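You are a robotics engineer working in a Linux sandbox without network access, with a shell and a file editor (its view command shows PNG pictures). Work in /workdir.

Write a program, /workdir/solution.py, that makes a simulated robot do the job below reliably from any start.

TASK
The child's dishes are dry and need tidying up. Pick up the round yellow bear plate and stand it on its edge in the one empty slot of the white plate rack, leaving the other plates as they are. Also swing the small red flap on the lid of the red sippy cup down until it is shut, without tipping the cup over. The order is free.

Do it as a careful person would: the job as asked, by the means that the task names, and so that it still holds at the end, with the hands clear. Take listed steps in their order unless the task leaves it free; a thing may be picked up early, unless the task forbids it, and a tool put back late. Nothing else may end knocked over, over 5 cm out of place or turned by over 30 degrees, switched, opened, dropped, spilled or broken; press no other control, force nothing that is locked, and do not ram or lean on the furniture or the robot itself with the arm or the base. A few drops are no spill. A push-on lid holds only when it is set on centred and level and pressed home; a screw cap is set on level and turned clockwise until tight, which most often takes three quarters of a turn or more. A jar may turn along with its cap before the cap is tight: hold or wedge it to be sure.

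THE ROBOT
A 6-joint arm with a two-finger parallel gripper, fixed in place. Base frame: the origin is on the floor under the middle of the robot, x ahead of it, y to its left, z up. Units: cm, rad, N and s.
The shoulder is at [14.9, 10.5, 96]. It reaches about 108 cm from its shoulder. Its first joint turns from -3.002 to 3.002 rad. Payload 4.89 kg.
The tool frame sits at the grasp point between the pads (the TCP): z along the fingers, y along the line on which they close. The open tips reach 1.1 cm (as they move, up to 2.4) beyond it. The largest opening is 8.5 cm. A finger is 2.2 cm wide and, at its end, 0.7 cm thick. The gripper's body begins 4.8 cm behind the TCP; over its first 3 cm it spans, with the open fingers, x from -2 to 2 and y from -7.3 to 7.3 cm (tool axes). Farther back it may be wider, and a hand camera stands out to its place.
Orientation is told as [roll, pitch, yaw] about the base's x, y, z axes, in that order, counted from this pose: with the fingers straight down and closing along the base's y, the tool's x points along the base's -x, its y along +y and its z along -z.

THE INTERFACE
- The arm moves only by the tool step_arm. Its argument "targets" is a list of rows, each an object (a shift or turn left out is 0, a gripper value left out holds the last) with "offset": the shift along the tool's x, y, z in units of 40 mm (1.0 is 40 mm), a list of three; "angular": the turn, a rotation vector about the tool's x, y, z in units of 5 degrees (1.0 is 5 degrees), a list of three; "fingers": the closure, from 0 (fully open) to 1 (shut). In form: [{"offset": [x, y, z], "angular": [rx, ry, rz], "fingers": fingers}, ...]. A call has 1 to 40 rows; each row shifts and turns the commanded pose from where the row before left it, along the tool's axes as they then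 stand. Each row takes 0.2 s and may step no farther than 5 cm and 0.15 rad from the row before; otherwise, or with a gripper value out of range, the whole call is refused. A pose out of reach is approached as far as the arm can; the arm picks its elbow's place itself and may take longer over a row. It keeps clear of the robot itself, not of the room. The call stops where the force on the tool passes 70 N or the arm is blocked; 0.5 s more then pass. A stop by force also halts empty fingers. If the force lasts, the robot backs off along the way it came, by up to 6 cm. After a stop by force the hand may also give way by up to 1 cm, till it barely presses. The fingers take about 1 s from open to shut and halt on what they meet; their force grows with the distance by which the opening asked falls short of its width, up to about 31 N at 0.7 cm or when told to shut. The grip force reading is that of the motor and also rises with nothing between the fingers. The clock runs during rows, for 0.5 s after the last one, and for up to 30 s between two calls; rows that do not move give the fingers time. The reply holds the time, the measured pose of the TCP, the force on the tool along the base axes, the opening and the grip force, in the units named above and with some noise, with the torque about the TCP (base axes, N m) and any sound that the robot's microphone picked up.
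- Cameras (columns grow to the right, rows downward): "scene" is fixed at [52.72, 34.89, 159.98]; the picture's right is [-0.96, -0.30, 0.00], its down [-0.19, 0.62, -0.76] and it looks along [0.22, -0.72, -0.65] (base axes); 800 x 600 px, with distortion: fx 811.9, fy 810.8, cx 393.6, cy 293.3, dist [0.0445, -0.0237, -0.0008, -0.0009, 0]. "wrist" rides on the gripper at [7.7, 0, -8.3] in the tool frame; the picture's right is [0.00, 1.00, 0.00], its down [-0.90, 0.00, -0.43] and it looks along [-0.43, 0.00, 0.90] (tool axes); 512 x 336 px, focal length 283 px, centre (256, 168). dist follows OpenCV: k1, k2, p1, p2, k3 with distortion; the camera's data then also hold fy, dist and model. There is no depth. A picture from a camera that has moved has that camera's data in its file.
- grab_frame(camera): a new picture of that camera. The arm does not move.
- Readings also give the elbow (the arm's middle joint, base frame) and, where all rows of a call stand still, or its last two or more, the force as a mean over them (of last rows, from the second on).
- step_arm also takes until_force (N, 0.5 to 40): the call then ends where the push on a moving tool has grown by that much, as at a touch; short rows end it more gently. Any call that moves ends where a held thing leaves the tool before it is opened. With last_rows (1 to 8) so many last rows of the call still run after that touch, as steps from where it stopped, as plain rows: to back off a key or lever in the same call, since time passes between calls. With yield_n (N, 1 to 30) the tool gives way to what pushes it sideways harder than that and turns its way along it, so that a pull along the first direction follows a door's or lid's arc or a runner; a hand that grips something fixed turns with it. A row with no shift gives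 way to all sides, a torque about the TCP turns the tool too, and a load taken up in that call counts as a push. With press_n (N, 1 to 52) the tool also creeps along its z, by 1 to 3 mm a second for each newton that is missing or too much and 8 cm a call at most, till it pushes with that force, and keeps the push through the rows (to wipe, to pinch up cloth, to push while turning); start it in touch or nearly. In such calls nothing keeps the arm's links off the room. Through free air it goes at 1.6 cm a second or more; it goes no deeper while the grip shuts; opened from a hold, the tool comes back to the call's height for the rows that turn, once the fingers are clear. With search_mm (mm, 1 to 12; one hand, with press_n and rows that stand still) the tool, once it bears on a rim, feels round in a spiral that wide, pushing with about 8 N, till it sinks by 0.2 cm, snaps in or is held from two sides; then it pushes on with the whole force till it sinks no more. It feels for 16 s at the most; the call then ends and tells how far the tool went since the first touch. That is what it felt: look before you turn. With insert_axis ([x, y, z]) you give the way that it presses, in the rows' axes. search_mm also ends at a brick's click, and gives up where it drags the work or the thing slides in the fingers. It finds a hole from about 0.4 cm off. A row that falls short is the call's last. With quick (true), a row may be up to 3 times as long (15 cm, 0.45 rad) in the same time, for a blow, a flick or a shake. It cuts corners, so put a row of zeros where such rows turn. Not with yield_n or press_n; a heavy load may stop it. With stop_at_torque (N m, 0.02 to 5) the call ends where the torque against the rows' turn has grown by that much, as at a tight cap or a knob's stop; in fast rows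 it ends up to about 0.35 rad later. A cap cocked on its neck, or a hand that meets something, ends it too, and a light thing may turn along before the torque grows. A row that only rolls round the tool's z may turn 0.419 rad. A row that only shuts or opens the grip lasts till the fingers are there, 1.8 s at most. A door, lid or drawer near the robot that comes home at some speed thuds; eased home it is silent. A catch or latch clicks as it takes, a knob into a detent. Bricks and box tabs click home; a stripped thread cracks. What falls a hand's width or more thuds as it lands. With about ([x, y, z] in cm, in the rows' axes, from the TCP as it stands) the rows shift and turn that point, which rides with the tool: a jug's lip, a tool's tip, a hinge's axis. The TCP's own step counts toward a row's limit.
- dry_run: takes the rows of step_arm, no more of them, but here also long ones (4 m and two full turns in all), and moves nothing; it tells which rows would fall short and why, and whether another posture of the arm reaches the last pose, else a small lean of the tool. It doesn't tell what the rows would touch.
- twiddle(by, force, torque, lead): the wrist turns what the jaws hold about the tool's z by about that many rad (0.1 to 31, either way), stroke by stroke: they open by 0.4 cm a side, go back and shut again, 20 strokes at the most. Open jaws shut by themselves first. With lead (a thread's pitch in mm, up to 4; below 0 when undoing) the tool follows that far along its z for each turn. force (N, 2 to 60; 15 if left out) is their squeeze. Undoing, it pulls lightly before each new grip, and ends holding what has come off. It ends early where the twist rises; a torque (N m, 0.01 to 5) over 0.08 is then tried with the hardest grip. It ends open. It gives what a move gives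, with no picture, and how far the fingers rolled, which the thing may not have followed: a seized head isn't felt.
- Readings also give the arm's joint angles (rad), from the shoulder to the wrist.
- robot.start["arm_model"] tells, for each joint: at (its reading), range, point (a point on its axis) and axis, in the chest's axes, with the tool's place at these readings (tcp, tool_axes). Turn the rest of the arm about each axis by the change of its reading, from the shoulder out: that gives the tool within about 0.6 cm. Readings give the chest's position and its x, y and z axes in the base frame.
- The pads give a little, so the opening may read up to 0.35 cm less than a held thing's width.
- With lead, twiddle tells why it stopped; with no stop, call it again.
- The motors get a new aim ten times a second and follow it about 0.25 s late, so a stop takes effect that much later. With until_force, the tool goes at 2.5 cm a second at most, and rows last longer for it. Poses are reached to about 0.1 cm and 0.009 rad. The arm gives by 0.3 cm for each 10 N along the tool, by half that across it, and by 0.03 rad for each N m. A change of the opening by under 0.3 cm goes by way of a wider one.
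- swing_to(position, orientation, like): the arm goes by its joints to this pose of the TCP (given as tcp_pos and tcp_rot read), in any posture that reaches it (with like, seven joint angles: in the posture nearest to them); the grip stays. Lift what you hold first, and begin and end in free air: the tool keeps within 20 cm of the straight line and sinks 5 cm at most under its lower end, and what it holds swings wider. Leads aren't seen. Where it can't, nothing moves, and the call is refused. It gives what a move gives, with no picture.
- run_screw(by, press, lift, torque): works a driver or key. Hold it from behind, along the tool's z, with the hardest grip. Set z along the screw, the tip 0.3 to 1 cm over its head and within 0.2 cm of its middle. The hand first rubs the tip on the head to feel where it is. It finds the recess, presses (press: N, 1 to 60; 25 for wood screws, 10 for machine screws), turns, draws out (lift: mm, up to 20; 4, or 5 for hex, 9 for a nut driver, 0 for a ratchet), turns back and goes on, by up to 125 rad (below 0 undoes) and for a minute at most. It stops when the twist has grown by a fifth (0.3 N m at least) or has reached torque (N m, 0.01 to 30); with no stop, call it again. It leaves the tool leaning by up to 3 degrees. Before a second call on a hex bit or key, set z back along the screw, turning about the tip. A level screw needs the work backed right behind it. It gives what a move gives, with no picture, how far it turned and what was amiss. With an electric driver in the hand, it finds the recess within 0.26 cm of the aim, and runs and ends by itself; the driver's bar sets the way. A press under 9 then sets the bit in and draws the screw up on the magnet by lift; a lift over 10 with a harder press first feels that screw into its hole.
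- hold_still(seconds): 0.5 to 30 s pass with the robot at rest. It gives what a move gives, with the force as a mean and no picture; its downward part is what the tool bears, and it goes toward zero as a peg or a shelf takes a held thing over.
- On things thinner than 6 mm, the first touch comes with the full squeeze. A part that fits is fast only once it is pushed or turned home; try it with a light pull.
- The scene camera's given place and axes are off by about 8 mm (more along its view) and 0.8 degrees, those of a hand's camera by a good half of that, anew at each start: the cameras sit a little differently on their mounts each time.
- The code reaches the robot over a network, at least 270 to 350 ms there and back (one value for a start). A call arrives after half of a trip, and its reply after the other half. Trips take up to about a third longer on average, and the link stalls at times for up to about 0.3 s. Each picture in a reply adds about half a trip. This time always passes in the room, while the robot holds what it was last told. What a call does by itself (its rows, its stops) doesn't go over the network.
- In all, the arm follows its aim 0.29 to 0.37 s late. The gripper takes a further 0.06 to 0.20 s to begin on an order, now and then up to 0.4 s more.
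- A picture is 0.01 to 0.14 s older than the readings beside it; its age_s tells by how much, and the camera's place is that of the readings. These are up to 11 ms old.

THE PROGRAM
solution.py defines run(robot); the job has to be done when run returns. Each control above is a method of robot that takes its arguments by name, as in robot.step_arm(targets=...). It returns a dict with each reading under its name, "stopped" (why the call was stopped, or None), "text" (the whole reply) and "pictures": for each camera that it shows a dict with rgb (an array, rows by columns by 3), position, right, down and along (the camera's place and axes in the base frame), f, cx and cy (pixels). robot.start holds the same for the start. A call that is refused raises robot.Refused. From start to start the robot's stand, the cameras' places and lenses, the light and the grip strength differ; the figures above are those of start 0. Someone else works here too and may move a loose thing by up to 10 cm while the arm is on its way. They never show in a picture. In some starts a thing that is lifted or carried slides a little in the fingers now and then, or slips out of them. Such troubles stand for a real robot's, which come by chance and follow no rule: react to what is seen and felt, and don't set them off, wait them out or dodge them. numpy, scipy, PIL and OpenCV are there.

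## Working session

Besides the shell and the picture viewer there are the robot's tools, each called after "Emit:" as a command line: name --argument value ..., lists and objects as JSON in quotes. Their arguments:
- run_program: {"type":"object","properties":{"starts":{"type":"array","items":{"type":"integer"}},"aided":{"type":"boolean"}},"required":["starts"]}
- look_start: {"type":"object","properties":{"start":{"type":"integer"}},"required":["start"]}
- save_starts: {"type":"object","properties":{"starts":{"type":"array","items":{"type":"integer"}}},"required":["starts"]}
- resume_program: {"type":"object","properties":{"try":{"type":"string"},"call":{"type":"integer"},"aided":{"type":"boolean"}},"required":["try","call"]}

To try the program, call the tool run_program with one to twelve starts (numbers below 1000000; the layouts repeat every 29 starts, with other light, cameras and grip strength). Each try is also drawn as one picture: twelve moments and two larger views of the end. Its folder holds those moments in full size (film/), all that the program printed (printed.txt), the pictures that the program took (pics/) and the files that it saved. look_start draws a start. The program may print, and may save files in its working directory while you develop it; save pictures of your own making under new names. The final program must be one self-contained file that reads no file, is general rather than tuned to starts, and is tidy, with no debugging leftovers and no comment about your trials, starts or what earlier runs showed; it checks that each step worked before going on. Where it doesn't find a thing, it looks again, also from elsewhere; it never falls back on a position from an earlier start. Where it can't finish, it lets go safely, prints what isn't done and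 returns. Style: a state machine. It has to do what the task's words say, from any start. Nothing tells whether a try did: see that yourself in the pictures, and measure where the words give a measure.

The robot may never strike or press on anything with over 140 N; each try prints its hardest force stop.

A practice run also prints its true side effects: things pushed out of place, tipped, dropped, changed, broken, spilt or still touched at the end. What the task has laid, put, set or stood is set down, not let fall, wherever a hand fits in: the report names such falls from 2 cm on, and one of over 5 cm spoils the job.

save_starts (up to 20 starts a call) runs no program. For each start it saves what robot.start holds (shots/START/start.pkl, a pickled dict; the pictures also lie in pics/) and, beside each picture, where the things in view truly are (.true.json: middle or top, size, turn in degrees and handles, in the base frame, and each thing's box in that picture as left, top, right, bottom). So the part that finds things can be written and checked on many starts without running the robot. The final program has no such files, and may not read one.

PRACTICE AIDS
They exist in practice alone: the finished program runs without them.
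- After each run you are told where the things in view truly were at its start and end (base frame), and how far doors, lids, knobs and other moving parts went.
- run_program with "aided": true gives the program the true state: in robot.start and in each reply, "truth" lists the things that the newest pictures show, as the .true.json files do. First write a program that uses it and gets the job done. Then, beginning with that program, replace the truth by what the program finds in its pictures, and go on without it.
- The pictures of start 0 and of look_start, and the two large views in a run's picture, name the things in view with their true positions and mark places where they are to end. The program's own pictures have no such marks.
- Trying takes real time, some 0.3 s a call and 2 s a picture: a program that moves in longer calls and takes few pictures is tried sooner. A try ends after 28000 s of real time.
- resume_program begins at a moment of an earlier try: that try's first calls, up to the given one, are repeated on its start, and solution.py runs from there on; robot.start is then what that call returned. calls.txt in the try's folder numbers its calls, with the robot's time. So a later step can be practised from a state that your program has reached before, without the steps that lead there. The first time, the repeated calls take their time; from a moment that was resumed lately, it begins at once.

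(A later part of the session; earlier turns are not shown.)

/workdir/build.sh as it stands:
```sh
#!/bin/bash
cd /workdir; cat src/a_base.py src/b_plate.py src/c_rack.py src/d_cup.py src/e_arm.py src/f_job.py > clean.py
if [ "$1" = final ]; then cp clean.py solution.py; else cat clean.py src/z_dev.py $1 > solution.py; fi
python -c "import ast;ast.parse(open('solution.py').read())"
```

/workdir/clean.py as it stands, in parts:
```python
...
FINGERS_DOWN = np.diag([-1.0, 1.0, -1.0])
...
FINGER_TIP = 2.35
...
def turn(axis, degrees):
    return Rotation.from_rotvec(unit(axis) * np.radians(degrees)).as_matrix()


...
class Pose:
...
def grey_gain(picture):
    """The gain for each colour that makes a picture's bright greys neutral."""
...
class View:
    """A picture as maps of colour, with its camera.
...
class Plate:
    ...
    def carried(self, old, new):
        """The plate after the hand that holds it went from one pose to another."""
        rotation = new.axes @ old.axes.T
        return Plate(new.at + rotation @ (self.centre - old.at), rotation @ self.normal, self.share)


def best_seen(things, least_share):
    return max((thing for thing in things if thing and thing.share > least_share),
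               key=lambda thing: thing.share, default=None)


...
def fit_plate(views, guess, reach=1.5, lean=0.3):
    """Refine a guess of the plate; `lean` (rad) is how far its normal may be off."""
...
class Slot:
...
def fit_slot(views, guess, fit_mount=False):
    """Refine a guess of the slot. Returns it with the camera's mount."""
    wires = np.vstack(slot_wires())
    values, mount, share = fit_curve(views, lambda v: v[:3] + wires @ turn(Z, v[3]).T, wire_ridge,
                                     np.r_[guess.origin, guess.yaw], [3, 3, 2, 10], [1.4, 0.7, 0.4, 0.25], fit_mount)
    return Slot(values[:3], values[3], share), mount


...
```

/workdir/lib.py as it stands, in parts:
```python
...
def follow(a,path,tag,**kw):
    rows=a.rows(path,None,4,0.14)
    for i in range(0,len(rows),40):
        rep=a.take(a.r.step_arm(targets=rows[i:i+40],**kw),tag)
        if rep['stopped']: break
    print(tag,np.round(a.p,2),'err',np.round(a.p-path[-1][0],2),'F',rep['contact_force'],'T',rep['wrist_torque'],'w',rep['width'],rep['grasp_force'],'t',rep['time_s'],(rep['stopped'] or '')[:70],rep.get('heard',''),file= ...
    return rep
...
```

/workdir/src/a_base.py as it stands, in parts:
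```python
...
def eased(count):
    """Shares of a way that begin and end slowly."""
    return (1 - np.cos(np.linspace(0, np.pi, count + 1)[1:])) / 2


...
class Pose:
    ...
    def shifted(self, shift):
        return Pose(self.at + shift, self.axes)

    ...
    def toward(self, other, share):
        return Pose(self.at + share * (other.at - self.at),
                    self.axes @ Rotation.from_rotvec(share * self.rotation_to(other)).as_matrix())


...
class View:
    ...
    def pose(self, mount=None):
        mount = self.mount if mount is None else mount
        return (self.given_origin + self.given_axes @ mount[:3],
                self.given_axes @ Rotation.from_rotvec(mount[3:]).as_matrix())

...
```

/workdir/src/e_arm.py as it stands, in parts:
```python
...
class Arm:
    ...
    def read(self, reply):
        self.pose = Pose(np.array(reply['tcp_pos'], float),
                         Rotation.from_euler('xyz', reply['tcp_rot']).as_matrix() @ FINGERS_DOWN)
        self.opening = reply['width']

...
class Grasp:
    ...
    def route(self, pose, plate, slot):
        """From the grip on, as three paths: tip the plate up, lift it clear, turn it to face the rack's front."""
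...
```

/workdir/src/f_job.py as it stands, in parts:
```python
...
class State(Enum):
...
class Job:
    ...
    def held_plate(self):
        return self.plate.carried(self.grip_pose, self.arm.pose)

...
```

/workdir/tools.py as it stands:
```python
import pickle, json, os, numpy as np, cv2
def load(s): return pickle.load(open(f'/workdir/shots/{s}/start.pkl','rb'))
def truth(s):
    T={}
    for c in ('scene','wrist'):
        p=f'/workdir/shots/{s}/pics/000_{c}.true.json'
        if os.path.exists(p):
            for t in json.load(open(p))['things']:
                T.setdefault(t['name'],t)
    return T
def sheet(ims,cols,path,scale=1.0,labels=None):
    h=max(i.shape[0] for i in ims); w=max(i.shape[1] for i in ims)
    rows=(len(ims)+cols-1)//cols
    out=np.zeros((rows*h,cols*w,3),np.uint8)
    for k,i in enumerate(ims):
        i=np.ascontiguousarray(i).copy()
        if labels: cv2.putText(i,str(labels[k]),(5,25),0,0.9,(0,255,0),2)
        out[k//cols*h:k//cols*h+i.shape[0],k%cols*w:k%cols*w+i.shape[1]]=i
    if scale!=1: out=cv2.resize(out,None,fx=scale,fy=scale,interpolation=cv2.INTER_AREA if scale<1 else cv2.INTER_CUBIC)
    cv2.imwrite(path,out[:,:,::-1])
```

View /workdir/runs/014_start30/film.png

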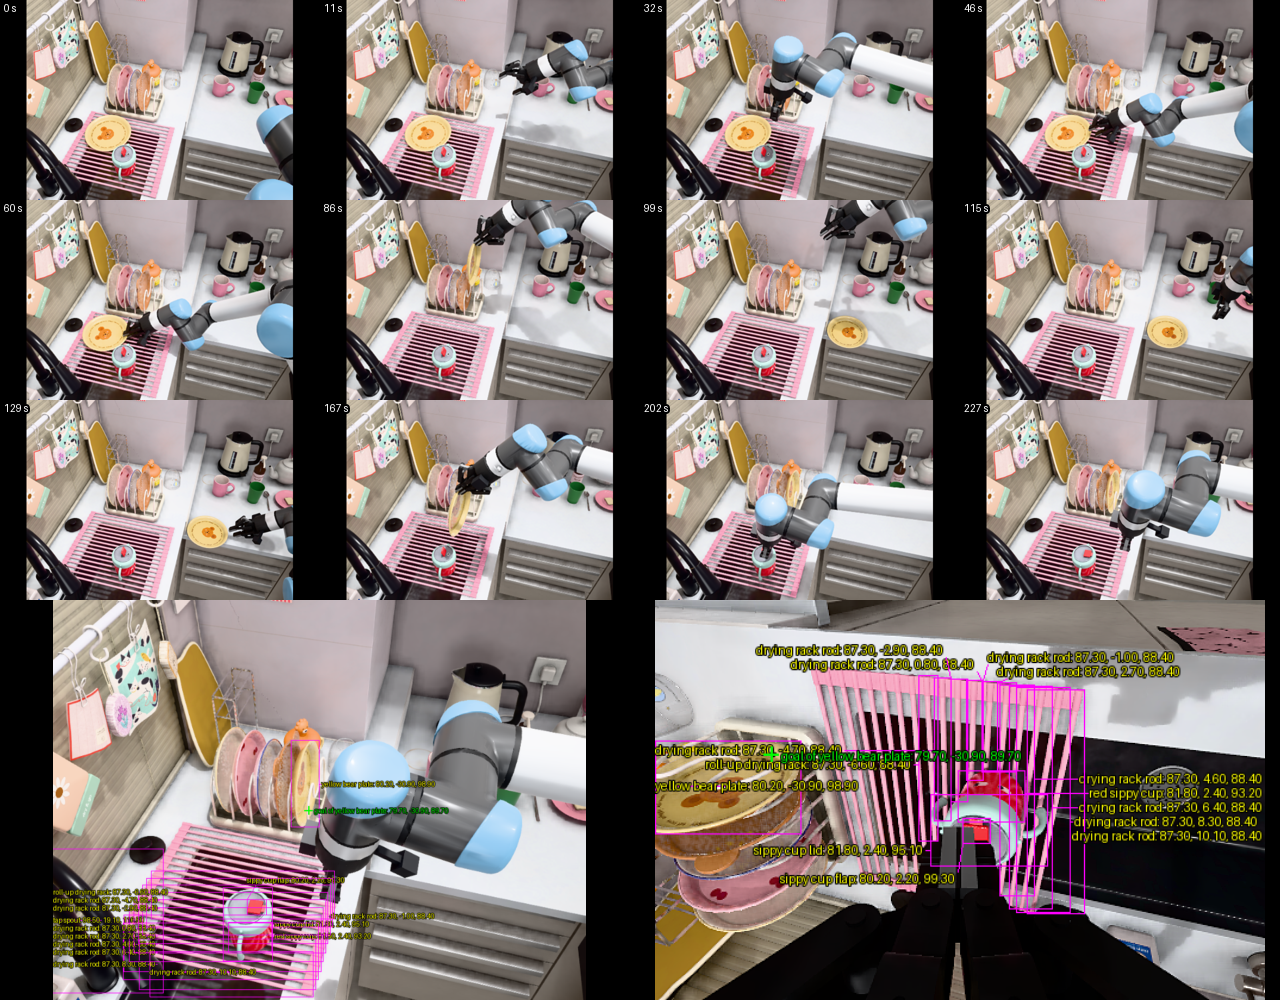

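```bash
cd /workdir && cat > x1.py <<'E'

def prepare(job):
    def rel(tag):
        rep = job.robot.grab_frame(camera='wrist'); a = job.arm
        t = [t for t in rep['truth'] if t['name'] == 'yellow bear plate']
        last = [r for s, r in job.robot.log if 'grasp_force' in r][-1]
        print('REL', tag, last['time_s'], t and (np.array(t[0]['centre']) - a.pose.at) @ a.pose.axes, t and t[0]['tilt'], a.opening, last['grasp_force'], file=job.robot.f)
    def lift():
        a = job.arm; rel('grip')
        tipping, lifting, turning = job.grasp.route(a.pose, job.held_plate(), job.slot)
        a.follow(tipping); rel('tipped')
        p = a.pose.shifted(5 * Z); a.follow([a.pose.toward(p, t) for t in eased(6)]); rel('up')
        for i in range(8):
            a.read(job.robot.hold_still(seconds=2)); rel('still')
            if not job.holding: return State.FINISH
        for i in range(10):
            g = p.shifted([-3, -3, 8]) if i % 2 == 0 else p
            a.follow([a.pose.toward(g, t) for t in eased(8)]); rel('move')
            if not job.holding: return State.FINISH
        return State.FINISH
    job.lift = lift; job.finish = lambda: None
E
./build.sh x1.py; python - <<'E'
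import pickle,glob
for d in sorted(glob.glob('/workdir/runs/01[34]_*')):
    L=pickle.load(open(d+'/log.pkl','rb'))
    print(d[-8:],[r['grasp_force'] for s,r in L if s in('lift','bring') and 'grasp_force' in r][:5])
E
```

```text
_start12 [38.6, 37.9, 38.0, 37.9, 38.0]
_start20 [24.8, 25.2, 24.6, 24.9]
_start39 [26.4, 25.8, 25.9, 26.4]
_start18 [26.9, 26.6, 27.3, 27.6]
_start19 [36.9, 36.8, 37.2, 36.5, 37.0]
_start21 [35.3, 35.2, 35.1, 35.3]
_start22 [20.5, 20.1, 20.0, 20.2]
_start23 [29.8, 30.2, 30.2, 29.3]
_start24 [35.4, 35.5, 34.7, 34.7, 34.8]
_start25 [29.6, 28.9, 28.8, 29.4]
_start26 [33.2, 33.2, 33.0, 33.2]
_start27 [24.1, 23.8, 24.0, 23.5, 23.9]
_start28 [16.7, 17.4, 17.1, 17.1, 16.9]
_start29 [25.1, 25.4, 25.7, 24.5, 25.0]
_start30 [21.2, 20.6, 21.1, 21.0, 21.0]
```

Emit:
run_program --starts '[30,12,28]' --aided true

```text
start 30: the program ran to its end; ended at 131 s after 75 calls; force stops 0; side effects: yellow plate is still touched; yellow plate does not stay where it was left; picture: runs/015_start30/film.png
truly, at the start (base frame, cm): yellow bear plate middle [94.0, -11.0, 89.9], turned -90.0 degrees; sippy cup flap middle [81.6, 2.4, 100.1], turned to 110.0 degrees (shut 0.0, open 120.0)
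truly, at the end (base frame, cm): yellow bear plate middle [86.9, -11.6, 97.7], turned -82.0 degrees; front plate rack slot top [79.7, -30.9, 89.7], turned -90.0 degrees; sippy cup flap middle [81.6, 2.4, 100.1], turned to 110.0 degrees (shut 0.0, open 120.0); sippy cup lid middle [81.8, 2.4, 95.1], turned -86.0 degrees; drying rack rod middle [87.3, -12.2, 88.4], turned to 0.1 degrees (shut -60.0, open 75.0); drying rack rod middle [87.3, -10.3, 88.4], turned to 0.5 degrees (shut -60.0, open 75.0); drying rack rod middle [87.3, -14.0, 88.4], turned to -0.5 degrees (shut -60.0, open 75.0); drying rack rod middle [87.3, -8.4, 88.4], turned to -0.6 degrees (shut -60.0, open 75.0); drying rack rod middle [87.3, -15.9, 88.4], turned to 0.3 degrees (shut -60.0, open 75.0); roll-up drying rack middle [87.3, -6.6, 88.4], turned -90.0 degrees; red sippy cup middle [81.8, 2.4, 93.2], turned -86.0 degrees; drying rack rod middle [87.3, -17.7, 88.4], turned to 0.0 degrees (shut -60.0, open 75.0); drying rack rod middle [87.3, -4.7, 88.4], turned to 0.2 degrees (shut -60.0, open 75.0); brown eared plate middle [84.3, -31.1, 99.0], turned -90.0 degrees; drying rack rod middle [87.3, -19.6, 88.4], turned to -0.0 degrees (shut -60.0, open 75.0); blue rimmed plate middle [88.4, -30.9, 98.2], turned -88.0 degrees
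truly, parts that move: sippy cup flap turns from 0 (shut) to 120 (open) degrees: 110 at the start, 110 to 110 on the way, 110 at the end; middle clip jaw turns from 0 (shut) to 28 (open) degrees: -0 at the start, -0 to -0 on the way, -0 at the end; drying rack rod turns from -60 (shut) to 75 (open) degrees: 0 at the start, 0 to 0.5 on the way, 0.5 at the end; drying rack rod turns from -60 (shut) to 75 (open) degrees: -0 at the start, -0 to 0.1 on the way, 0.1 at the end; drying rack rod turns from -60 (shut) to 75 (open) degrees: -0 at the start, -0.6 to -0 on the way, -0.6 at the end; drying rack rod turns from -60 (shut) to 75 (open) degrees: 0 at the start, -0.6 to 0 on the way, -0.5 at the end; drying rack rod turns from -60 (shut) to 75 (open) degrees: -0 at the start, -0 to 0.3 on the way, 0.3 at the end; drying rack rod turns from -60 (shut) to 75 (open) degrees: 0 at the start, 0 to 0.2 on the way, 0.2 at the end

start 12: the program ran to its end; ended at 124 s after 71 calls; force stops 0; side effects: yellow plate is still touched; picture: runs/015_start12/film.png
truly, at the start (base frame, cm): yellow bear plate middle [89.0, -16.0, 89.9], turned -90.0 degrees; front plate rack slot top [74.7, -35.9, 89.7], turned -90.0 degrees; sippy cup flap middle [76.6, -2.6, 100.1], turned to 110.0 degrees (shut 0.0, open 120.0); heater temperature dial middle [79.8, 48.5, 143.0], turned to 0.0 degrees (shut -45.0, open 45.0)
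truly, at the end (base frame, cm): yellow bear plate middle [85.5, -16.0, 98.7], turned -96.0 degrees; front plate rack slot top [74.7, -35.9, 89.7], turned -90.0 degrees; sippy cup flap middle [76.6, -2.6, 100.1], turned to 110.0 degrees (shut 0.0, open 120.0); sippy cup lid middle [76.8, -2.6, 95.1], turned -86.0 degrees; drying rack rod middle [82.3, -15.3, 88.4], turned to 0.0 degrees (shut -60.0, open 75.0); drying rack rod middle [82.3, -13.4, 88.4], turned to -0.0 degrees (shut -60.0, open 75.0); drying rack rod middle [82.3, -17.2, 88.4], turned to -0.0 degrees (shut -60.0, open 75.0); roll-up drying rack middle [82.3, -11.6, 88.4], turned -90.0 degrees; drying rack rod middle [82.3, -19.0, 88.4], turned to 0.0 degrees (shut -60.0, open 75.0); red sippy cup middle [76.8, -2.6, 93.2], turned -86.0 degrees; drying rack rod middle [82.3, -9.7, 88.4], turned to -0.0 degrees (shut -60.0, open 75.0); drying rack rod middle [82.3, -20.9, 88.4], turned to -0.0 degrees (shut -60.0, open 75.0); drying rack rod middle [82.3, -7.9, 88.4], turned to 0.0 degrees (shut -60.0, open 75.0); drying rack rod middle [82.3, -22.7, 88.4], turned to 0.0 degrees (shut -60.0, open 75.0); drying rack rod middle [82.3, -6.0, 88.4], turned to -0.0 degrees (shut -60.0, open 75.0); drying rack rod middle [82.3, -24.6, 88.4], turned to -0.0 degrees (shut -60.0, open 75.0)
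truly, parts that move: sippy cup flap turns from 0 (shut) to 120 (open) degrees: 110 at the start, 110 to 110 on the way, 110 at the end; heater temperature dial turns from -45 (shut) to 45 (open) degrees: 0 at the start, 0 to 0 on the way, 0 at the end; drying rack rod turns from -60 (shut) to 75 (open) degrees: -0 at the start, -0 to -0 on the way, -0 at the end; drying rack rod turns from -60 (shut) to 75 (open) degrees: 0 at the start, 0 to 0 on the way, 0 at the end; drying rack rod turns from -60 (shut) to 75 (open) degrees: 0 at the start, 0 to 0.1 on the way, 0 at the end; drying rack rod turns from -60 (shut) to 75 (open) degrees: -0 at the start, -0 to -0 on the way, -0 at the end; drying rack rod turns from -60 (shut) to 75 (open) degrees: 0 at the start, 0 to 0 on the way, -0 at the end; drying rack rod turns from -60 (shut) to 75 (open) degrees: 0 at the start, 0 to 0 on the way, 0 at the end

start 28: the program ran to its end; ended at 122 s after 71 calls; force stops 0; side effects: yellow plate is still touched; picture: runs/015_start28/film.png
truly, at the start (base frame, cm): yellow bear plate middle [84.0, -11.0, 89.9], turned -90.0 degrees; front plate rack slot top [69.7, -30.9, 89.7], turned -90.0 degrees; sippy cup flap middle [71.6, 2.4, 100.1], turned to 110.0 degrees (shut 0.0, open 120.0); sippy cup lid middle [71.8, 2.4, 95.1], turned -86.0 degrees; red sippy cup middle [71.8, 2.4, 93.2], turned -86.0 degrees; tap spout middle [88.5, 19.2, 116.5], turned to 0.0 degrees (shut -35.0, open 75.0); drying rack rod middle [77.3, 10.1, 88.4], turned to 0.0 degrees (shut -60.0, open 75.0); drying rack rod middle [77.3, 8.3, 88.4], turned to -0.0 degrees (shut -60.0, open 75.0); drying rack rod middle [77.3, 6.4, 88.4], turned to 0.0 degrees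 (shut -60.0, open 75.0)
truly, at the end (base frame, cm): yellow bear plate middle [77.4, -10.3, 97.4], turned -99.0 degrees; front plate rack slot top [69.7, -30.9, 89.7], turned -90.0 degrees; sippy cup flap middle [71.6, 2.4, 100.1], turned to 110.0 degrees (shut 0.0, open 120.0); sippy cup lid middle [71.8, 2.4, 95.1], turned -86.0 degrees; drying rack rod middle [77.3, -10.3, 88.4], turned to -0.1 degrees (shut -60.0, open 75.0); drying rack rod middle [77.3, -8.4, 88.4], turned to 0.0 degrees (shut -60.0, open 75.0); red sippy cup middle [71.8, 2.4, 93.2], turned -86.0 degrees; drying rack rod middle [77.3, -12.1, 88.4], turned to 0.0 degrees (shut -60.0, open 75.0); roll-up drying rack middle [77.3, -6.6, 88.4], turned -90.0 degrees; drying rack rod middle [77.3, -14.0, 88.4], turned to 0.1 degrees (shut -60.0, open 75.0); drying rack rod middle [77.3, -4.7, 88.4], turned to 0.0 degrees (shut -60.0, open 75.0); drying rack rod middle [77.3, -15.9, 88.4], turned to -0.1 degrees (shut -60.0, open 75.0); drying rack rod middle [77.3, -2.9, 88.4], turned to 0.0 degrees (shut -60.0, open 75.0); drying rack rod middle [77.3, -17.7, 88.4], turned to 0.0 degrees (shut -60.0, open 75.0); drying rack rod middle [77.3, -1.0, 88.4], turned to -0.0 degrees (shut -60.0, open 75.0); drying rack rod middle [77.3, -19.6, 88.4], turned to 0.0 degrees (shut -60.0, open 75.0)
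truly, parts that move: sippy cup flap turns from 0 (shut) to 120 (open) degrees: 110 at the start, 110 to 110 on the way, 110 at the end; tap spout turns from -35 (shut) to 75 (open) degrees: 0 at the start, 0 to 0 on the way, 0 at the end; drying rack rod turns from -60 (shut) to 75 (open) degrees: 0 at the start, 0 to 0 on the way, 0 at the end; drying rack rod turns from -60 (shut) to 75 (open) degrees: -0 at the start, -0 to -0 on the way, -0 at the end; drying rack rod turns from -60 (shut) to 75 (open) degrees: 0 at the start, 0 to 0 on the way, 0 at the end; middle clip jaw turns from 0 (shut) to 28 (open) degrees: -0 at the start, -0 to -0 on the way, -0 at the end; drying rack rod turns from -60 (shut) to 75 (open) degrees: 0 at the start, -0.1 to 0 on the way, -0.1 at the end; drying rack rod turns from -60 (shut) to 75 (open) degrees: -0 at the start, -0 to -0 on the way, 0 at the end
```

```bash
cd /workdir && for s in 30 12 28; do echo == $s; grep REL runs/015_start$s/moves.txt; done
```

```text
== 30
REL grip 60.2 [0.29 5.53 8.15] 2 0.44 20.5
REL tipped 66.8 [0.26 5.65 8.  ] 47 0.44 21.3
REL up 69.9 [0.28 5.29 8.42] 50 0.41 20.9
REL still 73.4 [0.22 5.29 8.39] 50 0.41 21.2
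REL still 76.9 [0.22 5.29 8.39] 50 0.41 21.5
REL still 80.4 [0.22 5.3  8.39] 50 0.41 20.6
REL still 83.9 [0.22 5.29 8.39] 50 0.41 21.0
REL still 87.6 [0.22 5.29 8.39] 50 0.41 21.3
REL still 91.0 [0.23 5.29 8.39] 50 0.41 21.3
REL still 94.5 [0.23 5.29 8.39] 50 0.41 20.9
REL still 97.9 [0.22 5.29 8.39] 50 0.41 20.8
REL move 101.0 [0.28 5.23 9.05] 50 0.41 20.7
REL move 104.2 [0.24 4.84 9.58] 53 0.46 21.3
REL move 107.4 [0.26 4.77 9.51] 54 0.46 21.3
REL move 110.5 [ 0.14  3.09 10.69] 65 0.49 22.0
REL move 113.9 [ 0.13  3.08 10.76] 66 0.49 21.6
REL move 117.1 [ 0.14  3.05 10.71] 66 0.49 21.7
REL move 120.4 [ 0.2   2.97 10.7 ] 66 0.49 22.0
REL move 123.5 [ 0.19  3.   10.73] 66 0.49 22.2
REL move 126.7 [ 0.03  2.03 11.33] 72 0.38 20.1
REL move 129.9 [-0.08  1.66 11.41] 75 0.32 19.8
== 12
REL grip 57.7 [ 0.27 -5.43  8.2 ] 2 0.46 38.3
REL tipped 63.8 [ 0.3  -5.56  8.09] 47 0.46 38.4
REL up 66.5 [ 0.36 -5.31  8.31] 50 0.41 38.0
REL still 69.9 [ 0.37 -5.29  8.41] 50 0.41 37.8
REL still 73.2 [ 0.38 -5.29  8.41] 50 0.41 38.2
REL still 76.5 [ 0.37 -5.29  8.41] 50 0.41 38.1
REL still 79.9 [ 0.38 -5.29  8.41] 50 0.41 38.1
REL still 83.1 [ 0.37 -5.29  8.41] 50 0.41 38.0
REL still 86.4 [ 0.38 -5.29  8.41] 50 0.41 37.8
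REL still 89.6 [ 0.37 -5.29  8.41] 50 0.41 38.8
REL still 92.9 [ 0.38 -5.29  8.41] 50 0.41 38.5
REL move 96.0 [ 0.28 -5.27  8.43] 49 0.41 37.7
REL move 99.1 [ 0.33 -5.32  8.42] 49 0.41 38.0
REL move 102.1 [ 0.32 -5.3   8.34] 49 0.41 38.3
REL move 105.2 [ 0.24 -5.28  8.62] 49 0.41 37.9
REL move 108.3 [ 0.31 -5.33  8.61] 49 0.41 37.4
REL move 111.4 [ 0.29 -5.24  9.09] 50 0.41 37.7
REL move 114.5 [ 0.27 -5.15  9.51] 51 0.41 38.0
REL move 117.5 [ 0.2  -5.1   9.41] 51 0.41 37.9
REL move 120.6 [ 0.2  -5.14  9.45] 51 0.41 37.7
REL move 123.7 [ 0.22 -5.02  9.51] 51 0.41 37.7
== 28
REL grip 55.2 [ 0.25 -5.36  8.03] 1 0.45 17.1
REL tipped 61.3 [ 0.31 -5.53  8.02] 48 0.45 17.4
REL up 64.0 [ 0.31 -5.27  8.23] 51 0.45 17.2
REL still 67.3 [ 0.3  -5.27  8.21] 51 0.45 17.6
REL still 70.6 [ 0.3  -5.27  8.21] 51 0.45 17.6
REL still 74.0 [ 0.29 -5.27  8.21] 51 0.45 17.6
REL still 77.4 [ 0.29 -5.27  8.21] 51 0.45 17.7
REL still 80.6 [ 0.3  -5.27  8.21] 51 0.45 17.6
REL still 84.0 [ 0.3  -5.27  8.21] 51 0.45 17.4
REL still 87.2 [ 0.32 -5.17  8.21] 51 0.45 17.2
REL still 90.5 [ 0.32 -5.17  8.21] 51 0.45 18.2
REL move 93.5 [ 0.18 -5.25  8.62] 50 0.42 16.8
REL move 96.5 [ 0.2  -5.26  8.73] 50 0.42 17.3
REL move 99.7 [ 0.19 -5.3   8.76] 50 0.42 17.1
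REL move 102.8 [ 0.17 -5.05  9.11] 51 0.43 17.3
REL move 105.8 [ 0.01 -4.14 10.  ] 59 0.51 18.3
REL move 108.8 [-0.1  -2.57 10.9 ] 69 0.51 18.2
REL move 111.9 [-0.11 -2.59 10.96] 69 0.51 18.5
REL move 114.9 [-0.12 -2.5  10.92] 69 0.51 18.5
REL move 118.0 [-0.15 -1.95 11.37] 72 0.44 16.9
REL move 121.0 [ 0.03 -2.24 11.28] 70 0.44 17.7
```

```bash
cd /workdir && cat > tmp/h1.py <<'E'
exec(open('/workdir/clean.py').read())
import pickle,time,re
from tools import sheet
np.set_printoptions(precision=2,suppress=True,linewidth=170)
def P(r): return Pose(np.array(r['tcp_pos'],float),Rotation.from_euler('xyz',r['tcp_rot']).as_matrix()@FINGERS_DOWN)
def guesses(held,pose,mode):
    if mode==0: return [(Plate(held.centre + s*pose.axes[:,2],held.normal),r) for s in (0,-0.6,0.7,1.4) for r in (0.8,2.0)]
    out=[]
    pinch=pose.at+FINGER_TIP*pose.axes[:,2]
    way=np.cross(held.centre-pinch,pose.axes[:,2])
    for s,a in ((0,0),(-0.6,0),(0.7,0),(1.4,0),(1.4,8),(1.4,16),(0,-8)):
        R=turn(way,a) if a else np.eye(3)
        for r in (0.8,2.0): out.append((Plate(pinch+R@(held.centre+s*pose.axes[:,2]-pinch),R@held.normal),r))
    return out
for s in (30,28,12):
    L=pickle.load(open(f'runs/015_start{s}/log.pkl','rb'))
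    pics=[(st,r) for st,r in L if 'wrist' in r.get('pictures',{})]
    gain=grey_gain(pics[0][1]['pictures']['wrist'])
    sh=np.array([[0,0,0],[5,5,0],[-5,5,0]][{30:1,28:2,12:0}[s]],float)
    sl,mount=fit_slot([View(r['pictures']['wrist'],gain,np.zeros(6)) for st,r in pics if st=='measure_slot'],Slot(np.array([74.7,-35.9,88])+sh,0),True)
    pose=None; base=None; k=0
    for st,r in L:
        if 'tcp_pos' in r: pose=P(r)
        if 'wrist' in r.get('pictures',{}) and st=='grip':
            k+=1
            t=[t for t in r['truth'] if t['name']=='yellow bear plate'][0]
            v=View(r['pictures']['wrist'],gain,mount)
            if base is None: base=(fit_plate([v],Plate(np.array(t['centre'])+[-.3,0,1.05],Z),0.8,0.15),pose)
            if k>4 and k<13: continue
            held=base[0].carried(base[1],pose); o=[]
            for mode in (0,1):
                b=best_seen([fit_plate([v],g,rr,0.15) for g,rr in guesses(held,pose,mode)],0)
                o.append(f'{b.centre-1.05*b.normal-t["centre"]} tilt {b.tilt:.0f} sh {b.share:.2f}')
            print(s,k,'true tilt',t['tilt'],'rel',(np.array(t['centre'])-pose.at)@pose.axes,' | '.join(o))
E
python tmp/h1.py
```

```text
30 1 true tilt 2 rel [0.29 5.53 8.15] [-0.44  0.12  0.06] tilt 2 sh 0.60 | [-0.44  0.12  0.06] tilt 2 sh 0.60
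30 2 true tilt 2 rel [0.29 5.53 8.15] [-0.33  0.06 -0.  ] tilt 2 sh 0.59 | [-0.33  0.06 -0.  ] tilt 2 sh 0.59
30 3 true tilt 47 rel [0.26 5.65 8.  ] [-0.3   0.09  0.11] tilt 46 sh 0.62 | [-0.3   0.09  0.11] tilt 46 sh 0.62
30 4 true tilt 50 rel [0.28 5.29 8.42] [-0.31  0.09  0.27] tilt 50 sh 0.61 | [-0.31  0.11  0.25] tilt 50 sh 0.62
30 13 true tilt 50 rel [0.28 5.23 9.05] [-0.32  0.1   0.14] tilt 50 sh 0.68 | [-0.32  0.1   0.14] tilt 50 sh 0.68
30 14 true tilt 53 rel [0.24 4.84 9.58] [-0.38  0.07  0.27] tilt 53 sh 0.64 | [-0.37  0.06  0.25] tilt 53 sh 0.65
30 15 true tilt 54 rel [0.26 4.77 9.51] [-0.29  0.08  0.06] tilt 53 sh 0.69 | [-0.29  0.08  0.06] tilt 53 sh 0.69
30 16 true tilt 65 rel [ 0.14  3.09 10.69] [-0.34  0.1  -0.08] tilt 64 sh 0.62 | [-0.39  0.09  0.16] tilt 65 sh 0.63
30 17 true tilt 66 rel [ 0.13  3.08 10.76] [-0.23 -0.1  -0.9 ] tilt 64 sh 0.68 | [-0.23 -0.1  -0.9 ] tilt 64 sh 0.68
30 18 true tilt 66 rel [ 0.14  3.05 10.71] [ 1.53 -1.11  1.74] tilt 57 sh 0.23 | [-0.41  0.04  0.03] tilt 65 sh 0.62
30 19 true tilt 66 rel [ 0.2   2.97 10.7 ] [ 1.62 -1.58  2.03] tilt 59 sh 0.24 | [-0.34 -0.02  0.03] tilt 65 sh 0.65
30 20 true tilt 66 rel [ 0.19  3.   10.73] [-0.38 -0.03 -0.19] tilt 65 sh 0.60 | [-0.38 -0.03 -0.19] tilt 65 sh 0.60
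30 21 true tilt 72 rel [ 0.03  2.03 11.33] [ 2.49 -0.72  1.36] tilt 55 sh 0.17 | [-0.3  -0.72 -1.2 ] tilt 69 sh 0.65
30 22 true tilt 75 rel [-0.08  1.66 11.41] [ 3.41 -0.18  3.03] tilt 52 sh 0.09 | [ 0.23 -2.53 -2.6 ] tilt 72 sh 0.47
28 1 true tilt 1 rel [ 0.25 -5.36  8.03] [-0.28 -0.18  0.02] tilt 2 sh 0.70 | [-0.28 -0.18  0.02] tilt 2 sh 0.70
28 2 true tilt 1 rel [ 0.25 -5.36  8.03] [-0.26 -0.19  0.01] tilt 2 sh 0.69 | [-0.26 -0.19  0.01] tilt 2 sh 0.69
28 3 true tilt 48 rel [ 0.31 -5.53  8.02] [-0.35 -0.07  0.14] tilt 47 sh 0.74 | [-0.35 -0.07  0.14] tilt 47 sh 0.74
28 4 true tilt 51 rel [ 0.31 -5.27  8.23] [-0.39 -0.07  0.18] tilt 50 sh 0.72 | [-0.39 -0.06  0.15] tilt 50 sh 0.75
28 13 true tilt 50 rel [ 0.18 -5.25  8.62] [-0.36 -0.09  0.23] tilt 50 sh 0.76 | [-0.35 -0.09  0.19] tilt 50 sh 0.78
28 14 true tilt 50 rel [ 0.2  -5.26  8.73] [-0.43 -0.07  0.29] tilt 50 sh 0.77 | [-0.44 -0.08  0.34] tilt 50 sh 0.78
28 15 true tilt 50 rel [ 0.19 -5.3   8.76] [-0.41 -0.07  0.27] tilt 50 sh 0.78 | [-0.41 -0.07  0.27] tilt 50 sh 0.78
28 16 true tilt 51 rel [ 0.17 -5.05  9.11] [-0.36 -0.06  0.16] tilt 51 sh 0.82 | [-0.36 -0.06  0.16] tilt 51 sh 0.82
28 17 true tilt 59 rel [ 0.01 -4.14 10.  ] [-0.43 -0.14  0.38] tilt 59 sh 0.76 | [-0.43 -0.15  0.37] tilt 59 sh 0.81
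28 18 true tilt 69 rel [-0.1  -2.57 10.9 ] [ 1.98 -1.15  3.3 ] tilt 54 sh 0.24 | [-0.44 -0.01  0.07] tilt 68 sh 0.63
28 19 true tilt 69 rel [-0.11 -2.59 10.96] [ 1.86 -1.17  3.12] tilt 54 sh 0.23 | [-0.45  0.08 -0.02] tilt 68 sh 0.71
28 20 true tilt 69 rel [-0.12 -2.5  10.92] [ 1.87 -0.77  3.02] tilt 55 sh 0.22 | [-0.38 -0.07  0.07] tilt 68 sh 0.61
28 21 true tilt 72 rel [-0.15 -1.95 11.37] [ 2.84 -0.68  2.79] tilt 51 sh 0.17 | [-0.35  0.43 -0.3 ] tilt 70 sh 0.66
28 22 true tilt 70 rel [ 0.03 -2.24 11.28] [ 1.56 -2.73  4.84] tilt 56 sh 0.17 | [-0.65  0.07  1.71] tilt 70 sh 0.46
12 1 true tilt 2 rel [ 0.27 -5.43  8.2 ] [-0.23 -0.18 -0.09] tilt 3 sh 0.62 | [-0.23 -0.18 -0.09] tilt 3 sh 0.62
12 2 true tilt 2 rel [ 0.27 -5.43  8.2 ] [-0.09 -0.23 -0.15] tilt 3 sh 0.64 | [-0.09 -0.23 -0.15] tilt 3 sh 0.64
12 3 true tilt 47 rel [ 0.3  -5.56  8.09] [-0.29 -0.13  0.1 ] tilt 46 sh 0.67 | [-0.29 -0.13  0.1 ] tilt 46 sh 0.67
12 4 true tilt 50 rel [ 0.36 -5.31  8.31] [-0.39 -0.12  0.27] tilt 50 sh 0.65 | [-0.39 -0.12  0.27] tilt 50 sh 0.65
12 13 true tilt 49 rel [ 0.28 -5.27  8.43] [-0.4  -0.22  0.44] tilt 49 sh 0.64 | [-0.4  -0.22  0.43] tilt 49 sh 0.65
12 14 true tilt 49 rel [ 0.33 -5.32  8.42] [-0.46 -0.13  0.45] tilt 49 sh 0.65 | [-0.46 -0.13  0.45] tilt 49 sh 0.65
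12 15 true tilt 49 rel [ 0.32 -5.3   8.34] [-0.44 -0.18  0.36] tilt 49 sh 0.62 | [-0.45 -0.21  0.41] tilt 49 sh 0.65
12 16 true tilt 49 rel [ 0.24 -5.28  8.62] [-0.43 -0.18  0.42] tilt 49 sh 0.66 | [-0.42 -0.17  0.38] tilt 49 sh 0.68
12 17 true tilt 49 rel [ 0.31 -5.33  8.61] [-0.46 -0.11  0.37] tilt 49 sh 0.64 | [-0.46 -0.14  0.4 ] tilt 49 sh 0.66
12 18 true tilt 50 rel [ 0.29 -5.24  9.09] [-0.42 -0.11  0.33] tilt 50 sh 0.69 | [-0.42 -0.11  0.33] tilt 50 sh 0.69
12 19 true tilt 51 rel [ 0.27 -5.15  9.51] [-0.47 -0.14  0.47] tilt 51 sh 0.68 | [-0.47 -0.14  0.47] tilt 51 sh 0.68
12 20 true tilt 51 rel [ 0.2  -5.1   9.41] [-0.45 -0.17  0.31] tilt 50 sh 0.68 | [-0.45 -0.17  0.31] tilt 50 sh 0.68
12 21 true tilt 51 rel [ 0.2  -5.14  9.45] [-0.49 -0.22  0.42] tilt 51 sh 0.68 | [-0.49 -0.22  0.42] tilt 51 sh 0.68
12 22 true tilt 51 rel [ 0.22 -5.02  9.51] [-0.4  -0.2   0.38] tilt 51 sh 0.69 | [-0.39 -0.2   0.35] tilt 51 sh 0.70
```

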